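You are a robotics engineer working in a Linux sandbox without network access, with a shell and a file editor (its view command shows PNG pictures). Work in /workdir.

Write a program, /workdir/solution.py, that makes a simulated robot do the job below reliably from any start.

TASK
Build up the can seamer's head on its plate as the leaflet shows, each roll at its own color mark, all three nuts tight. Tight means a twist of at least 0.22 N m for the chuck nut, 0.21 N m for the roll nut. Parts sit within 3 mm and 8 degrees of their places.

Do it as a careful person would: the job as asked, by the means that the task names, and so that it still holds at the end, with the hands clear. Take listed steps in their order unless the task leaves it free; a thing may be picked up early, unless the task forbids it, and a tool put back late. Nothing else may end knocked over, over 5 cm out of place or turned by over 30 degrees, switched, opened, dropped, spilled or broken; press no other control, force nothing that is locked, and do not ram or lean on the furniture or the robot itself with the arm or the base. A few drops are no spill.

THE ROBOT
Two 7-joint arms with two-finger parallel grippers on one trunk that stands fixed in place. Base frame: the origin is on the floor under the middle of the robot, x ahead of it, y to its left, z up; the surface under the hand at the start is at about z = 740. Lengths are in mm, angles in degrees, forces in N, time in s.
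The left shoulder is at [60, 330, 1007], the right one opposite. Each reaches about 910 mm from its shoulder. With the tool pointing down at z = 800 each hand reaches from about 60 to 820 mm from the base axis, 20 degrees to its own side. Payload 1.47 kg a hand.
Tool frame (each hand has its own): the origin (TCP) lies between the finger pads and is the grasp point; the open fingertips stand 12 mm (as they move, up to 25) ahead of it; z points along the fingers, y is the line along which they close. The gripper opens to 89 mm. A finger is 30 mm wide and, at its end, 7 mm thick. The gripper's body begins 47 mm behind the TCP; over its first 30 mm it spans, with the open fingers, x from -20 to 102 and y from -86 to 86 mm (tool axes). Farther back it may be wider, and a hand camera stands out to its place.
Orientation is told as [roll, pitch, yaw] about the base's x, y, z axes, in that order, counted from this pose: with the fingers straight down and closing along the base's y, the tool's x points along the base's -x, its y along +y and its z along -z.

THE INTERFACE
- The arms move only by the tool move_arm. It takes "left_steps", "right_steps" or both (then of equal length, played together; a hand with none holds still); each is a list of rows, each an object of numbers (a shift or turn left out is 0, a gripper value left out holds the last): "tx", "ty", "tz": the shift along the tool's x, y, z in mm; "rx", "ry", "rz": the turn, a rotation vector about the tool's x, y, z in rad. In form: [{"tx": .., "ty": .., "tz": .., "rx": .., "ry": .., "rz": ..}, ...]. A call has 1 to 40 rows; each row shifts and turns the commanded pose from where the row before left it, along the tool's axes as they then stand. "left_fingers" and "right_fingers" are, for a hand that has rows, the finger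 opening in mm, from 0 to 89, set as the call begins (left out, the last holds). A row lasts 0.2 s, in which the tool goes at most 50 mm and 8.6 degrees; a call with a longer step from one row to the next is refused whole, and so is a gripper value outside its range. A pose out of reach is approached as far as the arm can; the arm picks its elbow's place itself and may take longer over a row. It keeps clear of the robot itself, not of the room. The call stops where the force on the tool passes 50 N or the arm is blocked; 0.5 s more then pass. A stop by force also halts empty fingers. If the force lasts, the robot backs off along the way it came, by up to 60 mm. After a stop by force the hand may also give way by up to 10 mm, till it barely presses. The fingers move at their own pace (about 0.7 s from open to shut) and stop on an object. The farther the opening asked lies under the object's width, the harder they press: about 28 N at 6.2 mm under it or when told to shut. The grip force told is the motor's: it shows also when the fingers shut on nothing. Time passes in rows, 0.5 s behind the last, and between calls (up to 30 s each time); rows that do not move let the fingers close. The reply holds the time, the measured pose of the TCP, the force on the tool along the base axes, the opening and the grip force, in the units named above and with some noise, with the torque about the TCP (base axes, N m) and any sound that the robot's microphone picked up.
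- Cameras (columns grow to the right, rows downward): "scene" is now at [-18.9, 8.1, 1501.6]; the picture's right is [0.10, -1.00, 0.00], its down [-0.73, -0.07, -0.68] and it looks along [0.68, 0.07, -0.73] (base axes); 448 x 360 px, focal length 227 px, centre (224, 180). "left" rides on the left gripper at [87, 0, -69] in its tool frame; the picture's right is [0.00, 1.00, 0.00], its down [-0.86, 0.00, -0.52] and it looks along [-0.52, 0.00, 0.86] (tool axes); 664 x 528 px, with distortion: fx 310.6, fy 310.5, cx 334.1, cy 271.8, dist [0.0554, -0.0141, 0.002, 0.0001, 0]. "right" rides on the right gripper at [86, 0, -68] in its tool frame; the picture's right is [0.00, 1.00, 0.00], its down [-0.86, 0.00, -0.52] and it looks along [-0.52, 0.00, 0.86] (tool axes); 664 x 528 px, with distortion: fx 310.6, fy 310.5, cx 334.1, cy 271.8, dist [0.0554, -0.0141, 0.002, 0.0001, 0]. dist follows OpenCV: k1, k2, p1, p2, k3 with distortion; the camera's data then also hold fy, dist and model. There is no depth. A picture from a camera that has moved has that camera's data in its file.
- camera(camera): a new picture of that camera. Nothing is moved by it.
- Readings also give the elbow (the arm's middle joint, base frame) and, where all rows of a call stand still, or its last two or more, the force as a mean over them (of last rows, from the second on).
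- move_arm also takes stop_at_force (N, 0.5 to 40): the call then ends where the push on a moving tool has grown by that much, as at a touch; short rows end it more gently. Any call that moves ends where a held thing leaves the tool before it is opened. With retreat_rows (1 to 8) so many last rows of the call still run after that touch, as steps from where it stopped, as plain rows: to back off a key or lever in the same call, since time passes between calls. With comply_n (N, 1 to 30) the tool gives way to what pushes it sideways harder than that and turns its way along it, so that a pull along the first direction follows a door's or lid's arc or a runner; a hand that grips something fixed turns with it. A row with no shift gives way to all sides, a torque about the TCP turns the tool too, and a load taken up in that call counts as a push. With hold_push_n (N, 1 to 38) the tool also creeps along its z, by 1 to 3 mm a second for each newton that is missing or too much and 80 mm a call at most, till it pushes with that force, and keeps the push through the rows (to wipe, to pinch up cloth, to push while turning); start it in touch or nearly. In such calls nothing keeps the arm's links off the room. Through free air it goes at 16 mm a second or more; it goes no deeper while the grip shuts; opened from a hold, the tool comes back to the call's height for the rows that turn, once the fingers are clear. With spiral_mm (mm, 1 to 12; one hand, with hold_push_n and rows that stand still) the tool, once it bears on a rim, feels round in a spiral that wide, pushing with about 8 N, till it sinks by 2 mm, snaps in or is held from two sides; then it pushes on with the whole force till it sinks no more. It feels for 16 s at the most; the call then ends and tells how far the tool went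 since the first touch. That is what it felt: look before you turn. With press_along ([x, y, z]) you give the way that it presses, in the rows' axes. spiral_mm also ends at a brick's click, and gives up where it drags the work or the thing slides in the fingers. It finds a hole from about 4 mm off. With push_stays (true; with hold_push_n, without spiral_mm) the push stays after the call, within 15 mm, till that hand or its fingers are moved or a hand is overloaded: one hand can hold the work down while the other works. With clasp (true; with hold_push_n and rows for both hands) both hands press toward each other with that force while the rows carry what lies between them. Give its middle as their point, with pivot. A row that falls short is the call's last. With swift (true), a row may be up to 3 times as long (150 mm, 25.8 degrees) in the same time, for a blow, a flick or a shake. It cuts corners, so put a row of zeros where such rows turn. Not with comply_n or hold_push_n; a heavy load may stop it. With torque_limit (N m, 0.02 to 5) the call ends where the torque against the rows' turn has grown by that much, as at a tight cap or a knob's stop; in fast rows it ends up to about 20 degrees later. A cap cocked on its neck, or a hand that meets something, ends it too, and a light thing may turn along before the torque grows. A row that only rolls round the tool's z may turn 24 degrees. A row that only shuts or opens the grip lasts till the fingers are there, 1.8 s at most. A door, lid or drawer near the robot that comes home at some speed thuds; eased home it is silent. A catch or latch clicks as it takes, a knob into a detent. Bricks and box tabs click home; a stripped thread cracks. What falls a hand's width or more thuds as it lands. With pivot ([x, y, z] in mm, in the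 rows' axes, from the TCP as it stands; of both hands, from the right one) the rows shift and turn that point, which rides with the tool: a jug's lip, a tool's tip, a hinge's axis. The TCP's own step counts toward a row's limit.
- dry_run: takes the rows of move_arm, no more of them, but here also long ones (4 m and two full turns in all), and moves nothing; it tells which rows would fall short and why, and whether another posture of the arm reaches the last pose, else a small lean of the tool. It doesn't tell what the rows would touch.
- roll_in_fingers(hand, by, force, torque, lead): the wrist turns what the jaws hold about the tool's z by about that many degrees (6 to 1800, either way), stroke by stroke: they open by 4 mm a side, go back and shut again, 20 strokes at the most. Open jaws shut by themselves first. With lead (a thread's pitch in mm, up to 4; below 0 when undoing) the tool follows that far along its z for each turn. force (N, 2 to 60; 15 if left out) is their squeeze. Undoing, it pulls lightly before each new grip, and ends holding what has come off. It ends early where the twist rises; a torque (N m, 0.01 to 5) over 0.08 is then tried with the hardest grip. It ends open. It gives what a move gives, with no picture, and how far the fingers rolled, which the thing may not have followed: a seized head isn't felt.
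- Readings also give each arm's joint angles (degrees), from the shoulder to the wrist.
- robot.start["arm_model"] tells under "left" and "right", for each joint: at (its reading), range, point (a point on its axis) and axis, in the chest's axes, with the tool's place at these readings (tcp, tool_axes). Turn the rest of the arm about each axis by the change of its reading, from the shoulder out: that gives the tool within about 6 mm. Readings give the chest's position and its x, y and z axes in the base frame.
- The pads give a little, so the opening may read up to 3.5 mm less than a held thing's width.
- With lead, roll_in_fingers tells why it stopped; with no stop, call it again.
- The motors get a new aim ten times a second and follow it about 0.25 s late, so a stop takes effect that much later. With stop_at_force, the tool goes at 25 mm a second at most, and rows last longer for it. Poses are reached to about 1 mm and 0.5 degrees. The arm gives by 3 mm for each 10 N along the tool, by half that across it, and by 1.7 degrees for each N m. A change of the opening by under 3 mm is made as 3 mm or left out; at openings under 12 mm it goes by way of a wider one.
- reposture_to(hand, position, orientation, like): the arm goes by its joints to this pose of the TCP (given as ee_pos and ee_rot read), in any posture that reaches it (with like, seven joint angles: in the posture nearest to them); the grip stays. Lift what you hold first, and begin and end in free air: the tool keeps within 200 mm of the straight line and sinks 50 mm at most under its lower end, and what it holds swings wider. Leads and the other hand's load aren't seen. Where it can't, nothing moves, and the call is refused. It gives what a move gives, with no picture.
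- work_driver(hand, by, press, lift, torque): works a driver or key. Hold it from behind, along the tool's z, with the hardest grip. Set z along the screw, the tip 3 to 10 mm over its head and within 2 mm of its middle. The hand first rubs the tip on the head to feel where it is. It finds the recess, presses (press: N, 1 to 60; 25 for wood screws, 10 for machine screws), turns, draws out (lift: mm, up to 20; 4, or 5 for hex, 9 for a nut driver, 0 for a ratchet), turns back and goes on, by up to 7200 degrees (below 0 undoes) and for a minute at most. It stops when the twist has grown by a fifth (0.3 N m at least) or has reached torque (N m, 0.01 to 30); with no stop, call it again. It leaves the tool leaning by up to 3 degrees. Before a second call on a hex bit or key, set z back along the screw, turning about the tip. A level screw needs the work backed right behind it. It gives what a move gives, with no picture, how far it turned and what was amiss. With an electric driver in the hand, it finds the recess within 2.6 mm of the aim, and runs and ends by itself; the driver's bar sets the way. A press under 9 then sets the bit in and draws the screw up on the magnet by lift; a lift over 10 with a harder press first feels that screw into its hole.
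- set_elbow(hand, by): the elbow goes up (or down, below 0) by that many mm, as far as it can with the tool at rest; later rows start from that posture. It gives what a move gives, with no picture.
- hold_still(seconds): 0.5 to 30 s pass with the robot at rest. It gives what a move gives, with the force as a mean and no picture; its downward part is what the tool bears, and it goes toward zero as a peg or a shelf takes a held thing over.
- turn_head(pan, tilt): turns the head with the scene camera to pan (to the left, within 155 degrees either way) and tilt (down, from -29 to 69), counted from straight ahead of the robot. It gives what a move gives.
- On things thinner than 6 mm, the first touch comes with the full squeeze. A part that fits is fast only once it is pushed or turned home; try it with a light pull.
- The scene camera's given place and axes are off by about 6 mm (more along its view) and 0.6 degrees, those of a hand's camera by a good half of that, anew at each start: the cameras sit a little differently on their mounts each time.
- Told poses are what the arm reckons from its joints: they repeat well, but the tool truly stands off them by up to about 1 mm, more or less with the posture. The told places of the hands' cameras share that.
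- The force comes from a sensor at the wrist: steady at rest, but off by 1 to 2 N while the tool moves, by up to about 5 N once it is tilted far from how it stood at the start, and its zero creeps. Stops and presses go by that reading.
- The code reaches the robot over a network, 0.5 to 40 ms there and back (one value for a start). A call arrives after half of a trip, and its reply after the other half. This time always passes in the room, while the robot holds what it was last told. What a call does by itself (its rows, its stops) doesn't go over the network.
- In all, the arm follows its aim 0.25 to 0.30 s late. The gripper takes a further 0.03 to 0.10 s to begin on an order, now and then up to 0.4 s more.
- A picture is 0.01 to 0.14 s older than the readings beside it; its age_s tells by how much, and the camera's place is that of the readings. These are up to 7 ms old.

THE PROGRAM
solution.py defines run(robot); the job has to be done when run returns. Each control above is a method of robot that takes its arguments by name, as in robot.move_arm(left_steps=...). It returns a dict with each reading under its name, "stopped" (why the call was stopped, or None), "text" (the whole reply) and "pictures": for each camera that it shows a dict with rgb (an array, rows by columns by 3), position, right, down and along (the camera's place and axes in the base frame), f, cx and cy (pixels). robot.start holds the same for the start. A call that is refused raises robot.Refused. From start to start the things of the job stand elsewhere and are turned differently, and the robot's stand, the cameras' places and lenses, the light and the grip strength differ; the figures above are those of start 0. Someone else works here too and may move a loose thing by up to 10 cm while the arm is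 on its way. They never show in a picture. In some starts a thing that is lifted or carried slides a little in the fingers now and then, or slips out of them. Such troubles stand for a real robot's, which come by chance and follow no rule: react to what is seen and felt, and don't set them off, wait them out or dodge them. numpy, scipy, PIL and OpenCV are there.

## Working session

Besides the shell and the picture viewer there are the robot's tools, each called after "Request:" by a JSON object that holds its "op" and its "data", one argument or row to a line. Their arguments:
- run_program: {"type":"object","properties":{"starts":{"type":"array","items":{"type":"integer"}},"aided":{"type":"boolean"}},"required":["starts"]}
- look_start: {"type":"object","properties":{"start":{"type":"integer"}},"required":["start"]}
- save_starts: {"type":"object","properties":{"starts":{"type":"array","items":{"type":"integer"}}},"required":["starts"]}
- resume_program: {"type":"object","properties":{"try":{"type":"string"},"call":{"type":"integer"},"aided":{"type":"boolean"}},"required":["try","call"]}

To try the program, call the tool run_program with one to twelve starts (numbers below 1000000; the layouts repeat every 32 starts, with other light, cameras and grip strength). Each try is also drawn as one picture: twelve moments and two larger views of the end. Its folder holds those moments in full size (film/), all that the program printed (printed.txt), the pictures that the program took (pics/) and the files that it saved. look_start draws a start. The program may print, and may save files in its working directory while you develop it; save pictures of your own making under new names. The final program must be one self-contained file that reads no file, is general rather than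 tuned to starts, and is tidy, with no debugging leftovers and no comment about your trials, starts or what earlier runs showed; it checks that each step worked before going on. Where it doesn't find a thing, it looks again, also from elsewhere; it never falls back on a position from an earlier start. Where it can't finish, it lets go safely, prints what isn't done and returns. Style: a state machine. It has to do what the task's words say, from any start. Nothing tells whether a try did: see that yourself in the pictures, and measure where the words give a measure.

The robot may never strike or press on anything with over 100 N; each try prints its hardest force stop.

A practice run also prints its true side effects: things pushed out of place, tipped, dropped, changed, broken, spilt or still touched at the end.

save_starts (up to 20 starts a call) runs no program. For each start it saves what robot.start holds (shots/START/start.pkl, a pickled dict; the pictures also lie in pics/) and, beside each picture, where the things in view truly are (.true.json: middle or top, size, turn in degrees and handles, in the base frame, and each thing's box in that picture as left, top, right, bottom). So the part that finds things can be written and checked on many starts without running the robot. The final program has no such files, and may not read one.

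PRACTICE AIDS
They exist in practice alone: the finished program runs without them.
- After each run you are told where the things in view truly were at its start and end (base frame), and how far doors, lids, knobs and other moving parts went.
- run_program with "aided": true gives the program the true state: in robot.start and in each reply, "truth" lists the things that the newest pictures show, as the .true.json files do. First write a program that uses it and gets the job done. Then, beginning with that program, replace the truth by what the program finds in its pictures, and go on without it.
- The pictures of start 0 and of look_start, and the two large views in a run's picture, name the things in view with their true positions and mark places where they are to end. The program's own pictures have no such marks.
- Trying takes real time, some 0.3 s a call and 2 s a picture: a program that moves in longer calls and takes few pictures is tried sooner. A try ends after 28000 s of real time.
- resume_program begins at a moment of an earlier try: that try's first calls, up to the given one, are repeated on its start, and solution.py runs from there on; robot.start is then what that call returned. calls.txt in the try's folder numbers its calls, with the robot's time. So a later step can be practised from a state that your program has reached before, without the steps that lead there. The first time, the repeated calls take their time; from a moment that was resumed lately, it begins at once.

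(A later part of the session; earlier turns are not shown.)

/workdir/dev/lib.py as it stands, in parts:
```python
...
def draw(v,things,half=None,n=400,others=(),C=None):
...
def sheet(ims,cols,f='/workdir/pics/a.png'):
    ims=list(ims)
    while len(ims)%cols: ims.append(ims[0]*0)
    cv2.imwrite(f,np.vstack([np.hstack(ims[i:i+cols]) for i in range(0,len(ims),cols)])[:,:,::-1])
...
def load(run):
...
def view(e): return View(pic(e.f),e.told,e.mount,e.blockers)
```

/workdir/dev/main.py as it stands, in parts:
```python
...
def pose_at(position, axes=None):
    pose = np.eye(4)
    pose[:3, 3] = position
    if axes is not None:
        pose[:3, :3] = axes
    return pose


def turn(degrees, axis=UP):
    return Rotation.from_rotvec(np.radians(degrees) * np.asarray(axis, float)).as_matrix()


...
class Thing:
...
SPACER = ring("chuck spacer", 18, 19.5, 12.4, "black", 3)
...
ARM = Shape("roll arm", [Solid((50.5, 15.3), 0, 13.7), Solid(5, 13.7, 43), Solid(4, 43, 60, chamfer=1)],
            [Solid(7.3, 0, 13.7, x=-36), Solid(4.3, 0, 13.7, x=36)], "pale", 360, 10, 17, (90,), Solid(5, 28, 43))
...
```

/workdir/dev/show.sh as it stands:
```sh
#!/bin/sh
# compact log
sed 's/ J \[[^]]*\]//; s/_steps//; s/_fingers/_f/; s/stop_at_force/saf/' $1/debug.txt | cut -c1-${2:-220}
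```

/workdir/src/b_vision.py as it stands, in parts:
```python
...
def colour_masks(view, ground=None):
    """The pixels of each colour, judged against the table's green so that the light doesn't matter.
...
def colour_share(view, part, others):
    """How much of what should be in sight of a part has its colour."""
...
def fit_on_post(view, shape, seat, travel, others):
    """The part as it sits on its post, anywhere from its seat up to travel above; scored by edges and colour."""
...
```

```bash
cd /workdir; dev/show.sh runs/020_start105 200 | awk '/^INJECT roll arm/ && !f {f=1} f' | head -40; cd dev; cat > t33.py <<'E'
from lib import *
ims=[]
for run,kind,n in [('020_start109','post',54),('020_start105','parts',186),('020_start105','parts',184)]:
    R,F=load(run); e=[e for e in F if e.kind==kind and e.n==n][0]; v=view(e)
    if kind=='post': ims.append(draw(v,[e.things[0]],half=70,others=e.others[:1]))
    else: ims.append(draw(v,[Thing(ARM,pose_at([502,292,740],turn(80)))],half=90))
sheet(ims,3)
E
python t33.py
```

```text
INJECT roll arm [2. 6.]
    #131 t446 glide<travel l {'left': 10} [641.1, 116.1, 900.2] [0.1, 5.1, 172.7] w 10.0 F [-0.4, -0.5, -3.2] T [0.06, -0.03, 0.01]  
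    #132 t447 set_f<_inj l {'left': 1, 'left_fingers': 35.0} [641.2, 116.2, 900.3] [0.1, 5.1, 172.7] w 34.3 F [-0.1, 0.5, 0.4] T [0.01, -0.02, 0.01]  
    #133 t448 set_f<_inj l {'left': 1, 'left_fingers': 0.0} [642.0, 116.4, 903.2] [0.1, 5.4, 172.8] w 7.7 F [1.1, 0.8, 3.4] T [0.03, -0.08, 0.02]  
RECOVER roll arm #133 t448
SET_DOWN roll arm #133 t448
    #134 t452 glide<travel l {'left': 11} [479.0, 289.9, 899.3] [-0.3, 4.9, 180.0] w 7.7 F [-0.4, -0.3, -2.9] T [0.02, 0.03, 0.01]  
  TILTED [('roll arm', [497.0, 290.0, 863.0], 7, -8.0)]
  held #135 sup 0.22 [-0.29 -0.11  0.22] [-0.   -0.    0.03]
    #136 t455 glide<travel l {'left': 5} [480.0, 290.0, 900.1] [0.2, 5.3, -180.0] w 7.7 F [-0.3, -0.4, -3.1] T [0.04, 0.05, 0.0]  
    #137 t460 feel_to<set_down l {'left': 27, 'saf': 6} [481.3, 289.6, 820.5] [0.2, 5.1, -180.0] w 7.7 F [-0.1, -0.3, -3.3] T [0.04, 0.06, 0.01] stopped in row 23 (left hand): TOUCH 
    #138 t461 set_f<let_go l {'left': 1, 'left_fingers': 24.0} [480.5, 289.4, 820.6] [0.2, 5.1, -180.0] w 24.0 F [0.2, -0.1, 0.3] T [0.0, 0.06, 0.0]  
    #139 t463 rise<set_down l {'left': 7} [481.0, 289.6, 882.6] [0.2, 5.2, -180.0] w 24.0 F [-0.2, -0.2, 0.0] T [0.02, 0.0, 0.0]  
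CHOOSE roll arm #139 t463
  grip left roll arm [482.39 289.48 740.  ] cost 0 [179.88  -0.    -0.  ] True
APPROACH roll arm #139 t463
    #140 t466 glide<travel l {'left': 10, 'left_f': 89.0} [482.0, 289.8, 837.5] [-0.1, -0.2, 180.0] w 88.7 F [-0.2, -0.2, 0.0] T [0.02, -0.01, 0.01]  
  seen #141 []
CHOOSE roll arm #141 t466
  grip left roll arm [482.39 289.48 740.  ] cost 0 [179.88  -0.    -0.  ] True
SEARCH roll arm #141 t466
    #142 t469 rise<travel l {'left': 6} [482.3, 290.0, 881.6] [-0.1, -0.1, -180.0] w 88.7 F [0.0, 0.0, 0.1] T [-0.01, 0.02, 0.0]  
    #143 t471 glide<travel l {'left': 7, 'left_f': 89.0} [481.8, 288.7, 960.4] [0.0, -0.1, 174.8] w 88.7 F [-0.2, -0.1, 0.1] T [0.01, -0.01, 0.0]  
  seen #144 [('thrust collar', 546, 449, 0.91), ('bushing', 456, 25, 0.78)]
    #145 t476 glide<travel l {'left': 20, 'left_f': 89.0} [482.4, 288.5, 960.5] [-0.1, 0.1, -65.7] w 88.7 F [0.0, -0.1, 0.2] T [0.01, 0.01, 0.01]  
  seen #146 [('thrust collar', 568, -121, 0.9), ('roll nut', 624, 388, 0.87), ('bushing', 781, 32, 0.75), ('bushing', 456, 27, 0.68)]
    #147 t484 glide<travel l {'left': 35, 'left_f': 89.0} [482.1, 289.4, 960.7] [0.0, 0.0, 54.6] w 88.7 F [-0.2, -0.1, 0.0] T [0.0, -0.01, 0.01]  
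  seen #148 [('thrust collar', 546, 450, 0.92), ('roll nut', 623, 388, 0.88), ('blue roll', 778, 238, 0.83), ('roll arm', 503, 292, 0.72)]
CHOOSE roll arm #148 t484
  grip left roll arm [502.75 292.27 740.  ] cost 0 [170.64   0.     0.  ] True
APPROACH roll arm #148 t484
    #149 t490 glide<travel l {'left': 24, 'left_f': 89.0} [502.4, 291.6, 836.9] [0.1, -0.1, 170.5] w 88.7 F [-0.3, -0.1, 0.3] T [0.01, -0.03, 0.01]  
  seen #150 []
CHOOSE roll arm #150 t490
  grip left roll arm [502.75 292.27 740.  ] cost 0 [170.64   0.     0.  ] True
SEARCH roll arm #150 t490
    #151 t494 rise<travel l {'left': 6} [502.2, 291.7, 881.6] [0.1, -0.1, 170.5] w 88.7 F [-0.1, -0.1, 0.2] T [0.01, 0.01, 0.01]  
    #152 t496 glide<travel l {'left': 7, 'left_f': 89.0} [503.0, 292.4, 960.5] [-0.2, 0.2, 175.4] w 88.7 F [0.1, -0.1, 0.2] T [0.0, 0.03, 0.01]  
  seen #153 [('thrust collar', 546, 449, 0.92), ('roll nut', 622, 388, 0.85), ('bushing', 455, 25, 0.77), ('roll arm', 494, 289, 0.73)]
CHOOSE roll arm #153 t496
```

View /workdir/pics/a.png

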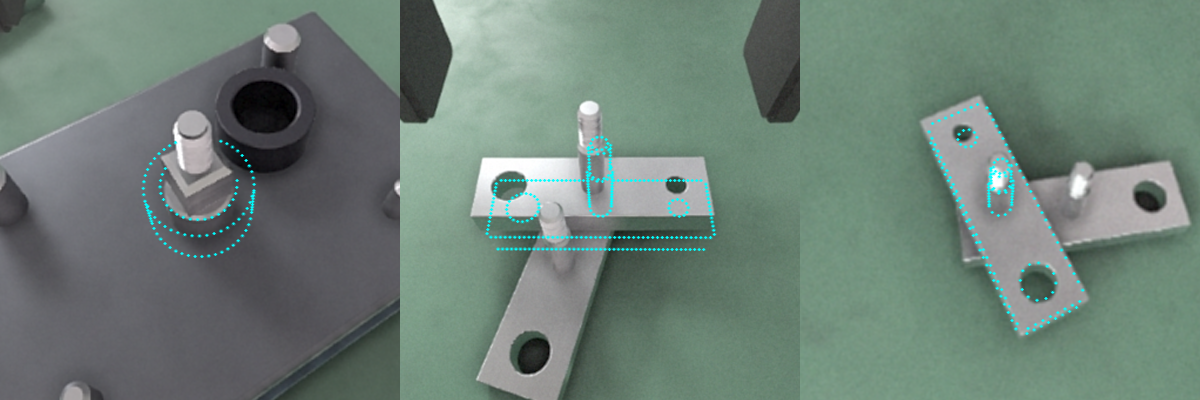

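```bash
cd /workdir; grep -n -E 'loose|seen' runs/020_start105/debug.txt | cut -c1-420 | head -24; for s in 110 99 101 102; do echo "== $s"; dev/show.sh runs/020_start$s 200 | tac | awk '{print} /^INJECT/ {exit}' | tac | grep -E 'INJECT|seen|TILT|grip|^[A-Z]|!!' | grep -v '^CHOOSE' | uniq | head -44 | cut -c1-200; done
```

```text
29:  seen #42 [('thrust collar', 546, 450, 0.94), ('roll arm', 649, -67, 0.88), ('chuck spacer', 693, 384, 0.88), ('roll arm', 526, 273, 0.87), ('roll nut', 623, 389, 0.86), ('seaming chuck', 733, -83, 0.86), ('blue roll', 779, 237, 0.83), ('bushing', 779, 34, 0.75)]
30:  seen #42 [('roll arm', 649, -67, 0.89), ('roll arm', 526, 273, 0.89), ('roll nut', 623, 390, 0.87), ('chuck spacer', 692, 385, 0.86), ('blue roll', 779, 238, 0.85), ('seaming chuck', 733, -82, 0.81), ('bushing', 779, 34, 0.75)]
31:  seen #42 [('thrust collar', 545, 450, 0.92), ('roll arm', 526, 273, 0.9), ('roll nut', 622, 389, 0.86), ('blue roll', 779, 237, 0.84), ('bushing', 455, 27, 0.8)]
32:  seen #42 [('thrust collar', 567, -121, 0.92), ('roll arm', 649, -68, 0.86), ('roll arm', 526, 272, 0.85), ('chuck nut', 559, -215, 0.84), ('seaming chuck', 733, -84, 0.8), ('bushing', 455, 26, 0.77)]
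33:  seen #42 [('thrust collar', 568, -121, 0.92), ('seaming chuck', 733, -84, 0.9), ('roll arm', 649, -68, 0.89), ('chuck nut', 559, -214, 0.88), ('roll nut', 685, -275, 0.84), ('gold roll', 771, -194, 0.83), ('blue roll', 780, 238, 0.81), ('bushing', 455, 26, 0.78), ('bushing', 779, 33, 0.74)]
34:  seen #42 []
35:  seen #42 [('thrust collar', 546, 449, 0.91), ('roll arm', 527, 272, 0.89), ('roll nut', 623, 388, 0.89), ('chuck spacer', 693, 383, 0.89), ('blue roll', 780, 238, 0.84)]
36:  seen #42 [('thrust collar', 568, -120, 0.9), ('roll nut', 622, 389, 0.89), ('chuck spacer', 692, 385, 0.88), ('roll arm', 649, -67, 0.86), ('roll arm', 526, 273, 0.83), ('gold roll', 771, -193, 0.82), ('blue roll', 781, 238, 0.75), ('bushing', 779, 34, 0.72)]
37:  seen #42 [('thrust collar', 568, -119, 0.89), ('roll arm', 649, -67, 0.85), ('seaming chuck', 733, -82, 0.83), ('blue roll', 780, 239, 0.83), ('gold roll', 771, -192, 0.8), ('bushing', 779, 34, 0.75)]
38:  seen #42 [('thrust collar', 568, -120, 0.9), ('roll arm', 649, -67, 0.87), ('chuck nut', 560, -213, 0.85), ('roll nut', 685, -273, 0.83), ('bushing', 455, 27, 0.79), ('bushing', 779, 34, 0.76)]
39:  seen #42 [('roll arm', 649, -67, 0.91), ('roll arm', 525, 273, 0.9), ('thrust collar', 568, -120, 0.88), ('chuck nut', 560, -213, 0.86), ('seaming chuck', 733, -82, 0.81), ('bushing', 455, 27, 0.73)]
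40:  seen #42 [('thrust collar', 544, 453, 0.89), ('roll arm', 525, 274, 0.88), ('roll nut', 622, 391, 0.86), ('chuck spacer', 692, 386, 0.85), ('bushing', 455, 27, 0.81), ('bushing', 778, 35, 0.81)]
41:  seen #42 [('thrust collar', 567, -119, 0.91), ('roll arm', 649, -66, 0.89), ('seaming chuck', 733, -81, 0.88), ('gold roll', 771, -193, 0.86), ('chuck nut', 559, -212, 0.83), ('bushing', 779, 36, 0.82), ('roll nut', 685, -271, 0.8), ('bushing', 455, 28, 0.73)]
42:  seen #42 [('thrust collar', 568, -119, 0.9), ('roll arm', 649, -66, 0.87), ('seaming chuck', 733, -81, 0.87), ('gold roll', 770, -193, 0.86), ('roll nut', 684, -271, 0.86), ('chuck nut', 559, -212, 0.84), ('bushing', 455, 28, 0.72)]
45:  loose 13 [('thrust collar', [568.0, -119.0]), ('roll arm', [649.0, -66.0]), ('seaming chuck', [733.0, -81.0]), ('gold roll', [770.0, -193.0]), ('roll nut', [684.0, -271.0]), ('chuck nut', [559.0, -212.0]), ('bushing', [455.0, 28.0]), ('bushing', [779.0, 36.0]), ('thrust collar', [544.0, 453.0]), ('roll arm', [525.0, 274.0]), ('roll nut', [622.0, 391.0]), ('chuck spacer', [692.0, 386.0]), ('blue roll', [780.0, 23
51:  seen #45 [('chuck spacer', 648, 317, 0.91), ('roll arm', 524, 271, 0.88), ('roll nut', 623, 388, 0.84)]
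57:  seen #48 [('roll nut', 623, 388, 0.88), ('chuck spacer', 648, 317, 0.86)]
80:  seen #63 [('roll arm', 648, -66, 0.89), ('gold roll', 772, -192, 0.81), ('seaming chuck', 732, -82, 0.8), ('bushing', 778, 35, 0.79), ('roll nut', 684, -273, 0.64)]
92:  seen #73 [('roll arm', 648, -67, 0.87), ('thrust collar', 568, -119, 0.86), ('roll nut', 685, -272, 0.83), ('seaming chuck', 727, -21, 0.75), ('bushing', 455, 27, 0.68)]
97:  seen #75 [('roll arm', 648, -67, 0.89), ('bushing', 778, 34, 0.8), ('seaming chuck', 727, -22, 0.8)]
119:  seen #89 [('thrust collar', 567, -119, 0.92), ('roll nut', 685, -271, 0.83), ('chuck nut', 560, -212, 0.81)]
174:  seen #126 [('roll arm', 649, -66, 0.89), ('bushing', 454, 28, 0.74)]
197:  seen #141 []
203:  seen #144 [('thrust collar', 546, 449, 0.91), ('bushing', 456, 25, 0.78)]
== 110
INJECT chuck spacer [-52.  49.]
RECOVER chuck spacer #51 t134
  TILTED [('chuck spacer', [774.0, -1628.0, 18.0], 90, -71.0)]
  seen #54 [('chuck nut', 480, -128, 0.87), ('roll nut', 439, 220, 0.84), ('gold roll', 692, -254, 0.84), ('bushing', 623, 105, 0.78)]
  grip right chuck spacer [474.84 115.56 740.  ] cost 0 [-130.    0.    0.] True
SEARCH chuck spacer #54 t138
  TILTED [('chuck spacer', [1016.0, -2318.0, 18.0], 90, 109.0)]
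  seen #57 [('roll arm', 565, -279, 0.9), ('chuck nut', 481, -128, 0.89), ('gold roll', 694, -256, 0.87), ('bushing', 624, 104, 0.83)]
  TILTED [('chuck spacer', [1016.0, -2318.0, 18.0], 90, 109.0)]
  seen #59 [('thrust collar', 574, 318, 0.95), ('roll nut', 439, 220, 0.89), ('chuck nut', 481, -128, 0.86), ('seaming chuck', 595, -170, 0.84), ('blue roll', 723, 148, 0.84), ('bushing', 624, 105, 0.
  TILTED [('chuck spacer', [1016.0, -2318.0, 18.0], 90, 109.0)]
  seen #61 [('thrust collar', 575, 319, 0.96), ('roll arm', 774, -131, 0.93), ('roll nut', 440, 220, 0.89), ('blue roll', 724, 149, 0.86), ('seaming chuck', 596, -169, 0.85), ('bushing', 624, 105, 0.8
  TILTED [('chuck spacer', [1016.0, -2318.0, 18.0], 90, 109.0)]
  seen #63 [('thrust collar', 574, 319, 0.95), ('blue roll', 723, 149, 0.87), ('bushing', 624, 105, 0.81), ('bushing', 744, 258, 0.74)]
  TILTED [('chuck spacer', [1016.0, -2318.0, 18.0], 90, 109.0)]
  seen #65 [('chuck nut', 481, -128, 0.88), ('roll nut', 439, 220, 0.86), ('bushing', 744, 257, 0.82), ('bushing', 623, 105, 0.81), ('blue roll', 724, 148, 0.81)]
  TILTED [('chuck spacer', [1016.0, -2318.0, 18.0], 90, 109.0)]
  seen #67 [('thrust collar', 764, -342, 0.95), ('roll arm', 565, -280, 0.91), ('gold roll', 693, -255, 0.87), ('roll arm', 773, -132, 0.86), ('bushing', 624, 104, 0.82), ('blue roll', 724, 150, 0.74)
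  TILTED [('chuck spacer', [1016.0, -2318.0, 18.0], 90, 109.0)]
  seen #69 [('roll arm', 775, -132, 0.93), ('roll arm', 566, -280, 0.93), ('chuck nut', 482, -129, 0.89), ('bushing', 625, 104, 0.83)]
  TILTED [('chuck spacer', [1016.0, -2318.0, 18.0], 90, 109.0)]
  seen #71 [('thrust collar', 574, 318, 0.94), ('roll nut', 440, 220, 0.89)]
  TILTED [('chuck spacer', [1016.0, -2318.0, 18.0], 90, 109.0)]
  seen #73 [('roll nut', 440, 220, 0.91), ('bushing', 746, 258, 0.87), ('blue roll', 724, 149, 0.87), ('chuck nut', 482, -127, 0.86), ('bushing', 625, 105, 0.79)]
  TILTED [('chuck spacer', [1016.0, -2318.0, 18.0], 90, 109.0)]
  seen #76 [('thrust collar', 763, -338, 0.91), ('roll arm', 564, -277, 0.89), ('gold roll', 693, -253, 0.84), ('roll arm', 771, -130, 0.84), ('roll nut', 653, -427, 0.83), ('chuck nut', 480, -126, 0.
  TILTED [('chuck spacer', [1016.0, -2318.0, 18.0], 90, 109.0)]
  seen #78 [('thrust collar', 763, -339, 0.91), ('roll arm', 564, -277, 0.9), ('roll arm', 772, -130, 0.89), ('gold roll', 692, -253, 0.87), ('seaming chuck', 595, -168, 0.81)]
  TILTED [('chuck spacer', [1016.0, -2318.0, 18.0], 90, 109.0)]
  seen #80 [('roll arm', 772, -130, 0.89), ('chuck nut', 481, -126, 0.85), ('blue roll', 723, 149, 0.85), ('seaming chuck', 595, -168, 0.8), ('gold roll', 692, -254, 0.74)]
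  TILTED [('chuck spacer', [1016.0, -2318.0, 18.0], 90, 109.0)]
  seen #82 [('chuck nut', 481, -127, 0.86), ('seaming chuck', 595, -168, 0.82), ('roll nut', 440, 221, 0.81)]
  TILTED [('chuck spacer', [1016.0, -2318.0, 18.0], 90, 109.0)]
  seen #84 [('roll arm', 565, -277, 0.84), ('chuck nut', 481, -127, 0.79)]
  TILTED [('chuck spacer', [1016.0, -2318.0, 18.0], 90, 109.0)]
  seen #86 [('thrust collar', 766, -340, 0.9), ('roll arm', 566, -278, 0.86), ('roll nut', 657, -429, 0.86), ('gold roll', 694, -255, 0.85), ('chuck nut', 482, -127, 0.84), ('seaming chuck', 597, -168
  TILTED [('chuck spacer', [1016.0, -2318.0, 18.0], 90, 109.0)]
  seen #90 [('thrust collar', 575, 317, 0.93), ('bushing', 744, 256, 0.84), ('blue roll', 724, 150, 0.74)]
  TILTED [('chuck spacer', [1016.0, -2318.0, 18.0], 90, 109.0)]
  seen #92 [('thrust collar', 575, 317, 0.95), ('bushing', 744, 256, 0.86), ('thrust collar', 433, 217, 0.84), ('blue roll', 724, 149, 0.83), ('bushing', 624, 103, 0.78)]
  TILTED [('chuck spacer', [1016.0, -2318.0, 18.0], 90, 109.0)]
  seen #94 [('thrust collar', 574, 317, 0.89), ('blue roll', 724, 148, 0.87), ('roll nut', 440, 218, 0.83), ('bushing', 744, 255, 0.81)]
  TILTED [('chuck spacer', [1016.0, -2318.0, 18.0], 90, 109.0)]
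  seen #96 [('thrust collar', 575, 317, 0.94), ('roll nut', 441, 219, 0.87), ('chuck nut', 482, -130, 0.84), ('bushing', 746, 256, 0.79), ('bushing', 626, 103, 0.75)]
== 99
INJECT thrust collar [-47. -84.]
RECOVER thrust collar #326 t983
  seen #329 [('roll nut', 578, -220, 0.88)]
  grip right thrust collar [ 345.82 -158.57  740.  ] cost 10 [-150.    0.    0.] True
SEARCH thrust collar #329 t987
  seen #331 [('roll nut', 577, -220, 0.9)]
  seen #333 []
  seen #335 [('roll nut', 578, -220, 0.9)]
  seen #337 [('roll nut', 578, -219, 0.89)]
  seen #339 [('roll nut', 577, -220, 0.88)]
  seen #341 []
  seen #343 []
  seen #345 [('roll nut', 579, -220, 0.89)]
  seen #347 [('roll nut', 578, -219, 0.87)]
  seen #350 []
  seen #352 []
  seen #354 [('roll nut', 544, 456, 0.9)]
  seen #356 []
  seen #358 []
  seen #360 [('roll nut', 578, -218, 0.84)]
  seen #364 [('roll nut', 578, -219, 0.85)]
  seen #366 [('roll nut', 577, -219, 0.88)]
  seen #368 [('roll nut', 578, -219, 0.86)]
  seen #370 [('roll nut', 578, -219, 0.87)]
  seen #372 []
  seen #374 [('roll nut', 578, -219, 0.87)]
  seen #378 [('roll nut', 545, 455, 0.77)]
  seen #380 [('roll nut', 545, 455, 0.85)]
  seen #382 [('roll nut', 545, 455, 0.89)]
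  seen #384 [('roll nut', 545, 456, 0.9)]
  seen #386 [('roll nut', 545, 456, 0.83)]
  seen #388 [('roll nut', 546, 456, 0.89)]
SEARCH thrust collar #388 t1130
  seen #392 [('roll nut', 578, -220, 0.88)]
  seen #394 [('roll nut', 577, -220, 0.88)]
  seen #396 []
  seen #398 []
  seen #400 [('roll nut', 577, -220, 0.88), ('thrust collar', 308, -76, 0.77)]
  grip left thrust collar [310.45 -77.29 748.71] cost 10 [149.51  15.     0.  ] False
APPROACH thrust collar #400 t1159
  seen #403 []
  grip left thrust collar [310.45 -77.29 748.71] cost 10 [149.51  15.     0.  ] False
SEARCH thrust collar #403 t1179
  seen #407 [('roll nut', 578, -220, 0.88)]
== 101
INJECT roll arm [22. -6.]
RECOVER roll arm #144 t485
  TILTED [('roll arm', [752.0, -17.0, 764.0], 136, 146.0)]
  seen #147 [('thrust collar', 563, -317, 0.91), ('roll nut', 562, 167, 0.87), ('gold roll', 643, -280, 0.85), ('blue roll', 639, 132, 0.83), ('bushing', 511, 10, 0.73)]
  grip left roll arm [725.65 106.66 740.  ] cost 9 [-151.88   10.      0.  ] True
SEARCH roll arm #147 t490
  TILTED [('roll arm', [752.0, -17.0, 764.0], 136, 146.0)]
  seen #150 [('roll nut', 562, 168, 0.88), ('gold roll', 642, -280, 0.87), ('blue roll', 640, 132, 0.84), ('roll nut', 593, -433, 0.83), ('bushing', 510, 11, 0.75), ('bushing', 456, 106, 0.75)]
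  TILTED [('roll arm', [752.0, -17.0, 764.0], 136, 146.0)]
  seen #152 [('thrust collar', 684, -155, 0.93), ('blue roll', 640, 132, 0.89), ('roll nut', 562, 169, 0.86), ('bushing', 511, 11, 0.77), ('bushing', 456, 106, 0.71)]
  TILTED [('roll arm', [752.0, -17.0, 764.0], 136, 146.0)]
  seen #154 [('thrust collar', 563, -316, 0.93), ('gold roll', 642, -280, 0.87), ('roll nut', 594, -433, 0.84), ('blue roll', 640, 132, 0.79)]
  TILTED [('roll arm', [752.0, -17.0, 764.0], 136, 146.0)]
  seen #156 [('thrust collar', 563, -315, 0.92), ('thrust collar', 684, -155, 0.91), ('gold roll', 642, -279, 0.87), ('roll nut', 594, -431, 0.81)]
  TILTED [('roll arm', [752.0, -17.0, 764.0], 136, 146.0)]
  seen #158 [('thrust collar', 562, -315, 0.89), ('thrust collar', 685, -155, 0.88), ('gold roll', 643, -279, 0.87), ('roll nut', 594, -431, 0.83), ('bushing', 511, 11, 0.76), ('bushing', 456, 106, 0.
  TILTED [('roll arm', [752.0, -17.0, 764.0], 136, 146.0)]
  seen #160 [('thrust collar', 685, -155, 0.88), ('bushing', 456, 106, 0.71), ('bushing', 511, 11, 0.7)]
  TILTED [('roll arm', [752.0, -17.0, 764.0], 136, 146.0)]
  seen #163 [('roll nut', 562, 167, 0.84), ('blue roll', 639, 132, 0.8), ('bushing', 456, 105, 0.74), ('bushing', 511, 10, 0.69)]
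  TILTED [('roll arm', [752.0, -17.0, 764.0], 136, 146.0)]
  seen #165 [('thrust collar', 563, -316, 0.91), ('gold roll', 643, -280, 0.83), ('bushing', 511, 9, 0.81), ('blue roll', 639, 133, 0.8), ('roll nut', 562, 167, 0.79), ('bushing', 457, 104, 0.77)]
  TILTED [('roll arm', [752.0, -17.0, 764.0], 136, 146.0)]
  seen #167 [('roll nut', 562, 168, 0.85), ('blue roll', 639, 132, 0.8)]
  TILTED [('roll arm', [752.0, -17.0, 764.0], 136, 146.0)]
  seen #170 [('thrust collar', 685, -155, 0.93), ('roll nut', 564, 169, 0.86), ('gold roll', 642, -280, 0.81), ('bushing', 458, 106, 0.74), ('bushing', 512, 11, 0.74)]
  TILTED [('roll arm', [752.0, -17.0, 764.0], 136, 146.0)]
  seen #172 [('thrust collar', 563, -315, 0.93), ('bushing', 511, 10, 0.83)]
  TILTED [('roll arm', [752.0, -17.0, 764.0], 136, 146.0)]
  seen #174 [('thrust collar', 563, -316, 0.92), ('gold roll', 643, -281, 0.86), ('roll nut', 596, -432, 0.84), ('bushing', 512, 10, 0.83)]
  TILTED [('roll arm', [752.0, -17.0, 764.0], 136, 146.0)]
  seen #178 [('roll nut', 563, 167, 0.87), ('blue roll', 639, 132, 0.85), ('bushing', 512, 10, 0.81), ('bushing', 457, 104, 0.8)]
  TILTED [('roll arm', [752.0, -17.0, 764.0], 136, 146.0)]
  seen #180 [('roll nut', 562, 168, 0.84), ('bushing', 457, 105, 0.81), ('bushing', 512, 10, 0.75)]
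  TILTED [('roll arm', [752.0, -17.0, 764.0], 136, 146.0)]
  seen #182 [('thrust collar', 564, -317, 0.96), ('roll nut', 563, 167, 0.82), ('blue roll', 639, 133, 0.81), ('bushing', 457, 104, 0.8), ('bushing', 512, 9, 0.77)]
  TILTED [('roll arm', [752.0, -17.0, 764.0], 136, 146.0)]
  seen #185 [('thrust collar', 563, -315, 0.87), ('gold roll', 643, -281, 0.83), ('roll nut', 595, -431, 0.83)]
  TILTED [('roll arm', [752.0, -17.0, 764.0], 136, 146.0)]
  seen #187 [('thrust collar', 685, -154, 0.93), ('thrust collar', 563, -315, 0.92), ('gold roll', 643, -281, 0.88), ('roll nut', 594, -430, 0.87), ('bushing', 511, 12, 0.68)]
  TILTED [('roll arm', [752.0, -17.0, 764.0], 136, 146.0)]
  seen #189 [('thrust collar', 685, -154, 0.94), ('thrust collar', 563, -315, 0.93), ('gold roll', 643, -281, 0.89), ('roll nut', 595, -430, 0.84), ('bushing', 511, 12, 0.75)]
  TILTED [('roll arm', [752.0, -17.0, 764.0], 136, 146.0)]
  seen #192 [('blue roll', 639, 133, 0.88), ('roll nut', 563, 167, 0.85), ('bushing', 457, 103, 0.73), ('bushing', 512, 9, 0.7)]
== 102
INJECT roll arm [-11. -48.]
RECOVER roll arm #139 t472
CHECK roll arm #139 t472
  TILTED [('roll arm', [681.0, -155.0, 838.0], 36, -15.0)]
SEARCH roll arm #145 t484
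  TILTED [('roll arm', [681.0, -155.0, 838.0], 36, -15.0)]
  seen #147 [('thrust collar', 752, 253, 0.89), ('blue roll', 843, 165, 0.83), ('roll nut', 622, 118, 0.83), ('bushing', 795, -133, 0.78), ('gold roll', 769, -250, 0.77)]
  TILTED [('roll arm', [681.0, -155.0, 838.0], 36, -15.0)]
  seen #149 [('thrust collar', 641, -281, 0.89), ('roll nut', 754, -394, 0.86), ('roll nut', 622, 118, 0.85), ('gold roll', 769, -250, 0.83), ('bushing', 794, -133, 0.75), ('bushing', 608, -463, 0.71)
  TILTED [('roll arm', [681.0, -155.0, 838.0], 36, -15.0)]
  seen #151 [('thrust collar', 642, -281, 0.88), ('gold roll', 769, -250, 0.86), ('roll nut', 754, -395, 0.83), ('bushing', 795, -134, 0.75), ('bushing', 609, -463, 0.69)]
  TILTED [('roll arm', [681.0, -155.0, 838.0], 36, -15.0)]
  seen #153 [('thrust collar', 642, -280, 0.87), ('gold roll', 769, -250, 0.87), ('roll nut', 754, -393, 0.83), ('bushing', 795, -133, 0.75), ('bushing', 609, -461, 0.69)]
  TILTED [('roll arm', [681.0, -155.0, 838.0], 36, -15.0)]
  seen #155 [('thrust collar', 642, -281, 0.89), ('roll nut', 754, -393, 0.83), ('bushing', 794, -133, 0.75), ('gold roll', 770, -250, 0.73), ('bushing', 608, -462, 0.7)]
  TILTED [('roll arm', [681.0, -155.0, 838.0], 36, -15.0)]
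  seen #157 [('thrust collar', 642, -280, 0.91), ('blue roll', 843, 167, 0.82), ('gold roll', 769, -250, 0.74), ('bushing', 795, -132, 0.74)]
  TILTED [('roll arm', [681.0, -155.0, 838.0], 36, -15.0)]
  seen #160 [('thrust collar', 752, 251, 0.94), ('roll nut', 622, 117, 0.89)]
  TILTED [('roll arm', [681.0, -155.0, 838.0], 36, -15.0)]
  seen #162 [('thrust collar', 642, -282, 0.94), ('gold roll', 770, -250, 0.86), ('roll nut', 622, 117, 0.85), ('blue roll', 843, 165, 0.78), ('bushing', 796, -134, 0.75)]
  TILTED [('roll arm', [681.0, -155.0, 838.0], 36, -15.0)]
  seen #164 [('thrust collar', 752, 252, 0.94), ('roll nut', 622, 117, 0.9), ('blue roll', 843, 165, 0.84), ('bushing', 796, -134, 0.77)]
  TILTED [('roll arm', [681.0, -155.0, 838.0], 36, -15.0)]
  seen #167 [('thrust collar', 642, -281, 0.89), ('gold roll', 769, -251, 0.84), ('roll nut', 623, 119, 0.83)]
  TILTED [('roll arm', [681.0, -155.0, 838.0], 36, -15.0)]
  seen #169 [('thrust collar', 642, -281, 0.88)]
  TILTED [('roll arm', [681.0, -155.0, 838.0], 36, -15.0)]
  seen #171 [('thrust collar', 642, -281, 0.9), ('roll nut', 755, -394, 0.86), ('bushing', 609, -463, 0.8)]
  TILTED [('roll arm', [681.0, -155.0, 838.0], 36, -15.0)]
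  seen #174 [('thrust collar', 753, 252, 0.95), ('roll nut', 623, 117, 0.89), ('blue roll', 843, 166, 0.87)]
  TILTED [('roll arm', [681.0, -155.0, 838.0], 36, -15.0)]
  seen #176 [('roll nut', 622, 117, 0.89)]
  TILTED [('roll arm', [681.0, -155.0, 838.0], 36, -15.0)]
  seen #178 [('roll nut', 623, 117, 0.86)]
  TILTED [('roll arm', [681.0, -155.0, 838.0], 36, -15.0)]
  seen #181 [('bushing', 609, -462, 0.81), ('roll nut', 754, -393, 0.78)]
  TILTED [('roll arm', [681.0, -155.0, 838.0], 36, -15.0)]
  seen #183 [('thrust collar', 642, -281, 0.93), ('gold roll', 770, -251, 0.84), ('roll nut', 754, -393, 0.77), ('bushing', 608, -461, 0.74)]
  TILTED [('roll arm', [681.0, -155.0, 838.0], 36, -15.0)]
  seen #185 [('thrust collar', 642, -280, 0.92), ('gold roll', 770, -251, 0.87), ('roll nut', 755, -393, 0.83), ('bushing', 609, -461, 0.82), ('bushing', 796, -131, 0.76)]
  TILTED [('roll arm', [681.0, -155.0, 838.0], 36, -15.0)]
  seen #187 [('thrust collar', 643, -280, 0.87), ('gold roll', 770, -251, 0.83), ('bushing', 609, -461, 0.78)]
  TILTED [('roll arm', [681.0, -155.0, 838.0], 36, -15.0)]
```

```bash
cd /workdir; dev/show.sh runs/020_start109 210 | grep -B7 'fell short' | grep -v TILTED | cut -c1-210 | head -26; cd dev; cat > t33.py <<'E'
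from lib import *
ims=[]
R,F=load('020_start105'); e=[e for e in F if e.kind=='parts' and e.n==48][0]; v=view(e)
a=Thing(ARM,pose_at([526,272,740],turn(64+90)))
ims.append(draw(v,[a],half=90)); print('share',colour_share(v,a,e.others), np.linalg.norm(a.middle-v.eye))
m=colour_masks(v)['pale']; v.image=v.image*0.5+127*m[...,None]; ims.append(draw(v,[a],half=90))
R,F=load('020_start109'); e=[e for e in F if e.kind=='post' and e.n==54][0]; v=view(e); p=e.things[0]
print('spacer colour',colour_share(v,p,e.others),'edges',2*fit_on_post(v,SPACER,e.things[1].pose,55,e.others).score-colour_share(v,p,e.others))
sheet(ims,2)
E
python t33.py
```

```text
    #230 t732 rise<pick l {'left': 9} [463.0, 149.7, 898.2] [0.0, 0.0, -94.6] w 10.0 F [0.4, 0.2, -3.4] T [-0.03, 0.04, 0.0]  
FIT roll arm #230 t732
    #231 t738 glide<travel l {'left': 27} [641.1, 70.0, 898.8] [-0.1, -0.3, 90.5] w 10.0 F [0.2, 2.3, -2.6] T [0.05, -0.02, 0.04]  
  held #232 sup 0.35 [-0.61  0.26  7.23] [ 0.    0.   -3.44]
  plate sup 0.48 [-0.82 -0.76]
    #233 t742 glide<fit l {'left': 12} [641.3, 69.6, 870.5] [0.0, 0.1, 86.7] w 10.0 F [-4.7, 6.8, 10.8] T [0.08, 0.18, -0.06]  
  !! Hindered the arm fell short
--
    #259 t817 rise<pick l {'left': 9} [459.6, 121.9, 898.6] [0.0, 0.0, -94.7] w 10.0 F [0.1, 0.0, -3.4] T [0.0, 0.0, 0.01]  
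FIT roll arm #259 t817
    #260 t820 glide<travel l {'left': 10} [641.0, 68.6, 897.9] [0.0, 0.2, -90.1] w 10.0 F [0.3, 1.1, -3.3] T [0.03, 0.01, 0.03]  
  held #261 sup 0.79 [0. 0. 0.] [0. 0. 0.]
  plate sup 0.65 [-0.77 -0.8 ]
    #262 t823 glide<fit l {'left': 13} [641.2, 69.6, 860.9] [-0.5, 0.0, -89.7] w 10.0 F [-3.2, 6.0, 6.3] T [0.09, 0.43, 0.03]  
  !! Hindered the arm fell short
--
    #280 t875 rise<pick l {'left': 9} [458.7, 131.9, 898.2] [0.2, -0.1, 171.9] w 9.7 F [0.0, 0.1, -3.3] T [-0.02, -0.01, 0.01]  
FIT roll arm #280 t875
    #281 t878 glide<travel l {'left': 10} [641.7, 68.7, 899.1] [-0.1, 0.0, 170.2] w 9.7 F [0.1, 0.1, -3.0] T [-0.02, 0.01, 0.01]  
  held #282 sup 0.62 [0. 0. 0.] [0. 0. 0.]
  plate sup 0.72 [-1.16 -1.04]
    #283 t881 glide<fit l {'left': 13} [641.3, 68.9, 860.1] [0.1, 0.2, 169.8] w 9.7 F [-0.2, 3.9, 3.3] T [0.03, 0.03, 0.01]  
  !! Hindered the arm fell short
share 0.6561095054592164 258.6846344539571
spacer colour 0.8980937025796661 edges 0.21710820291223765
```

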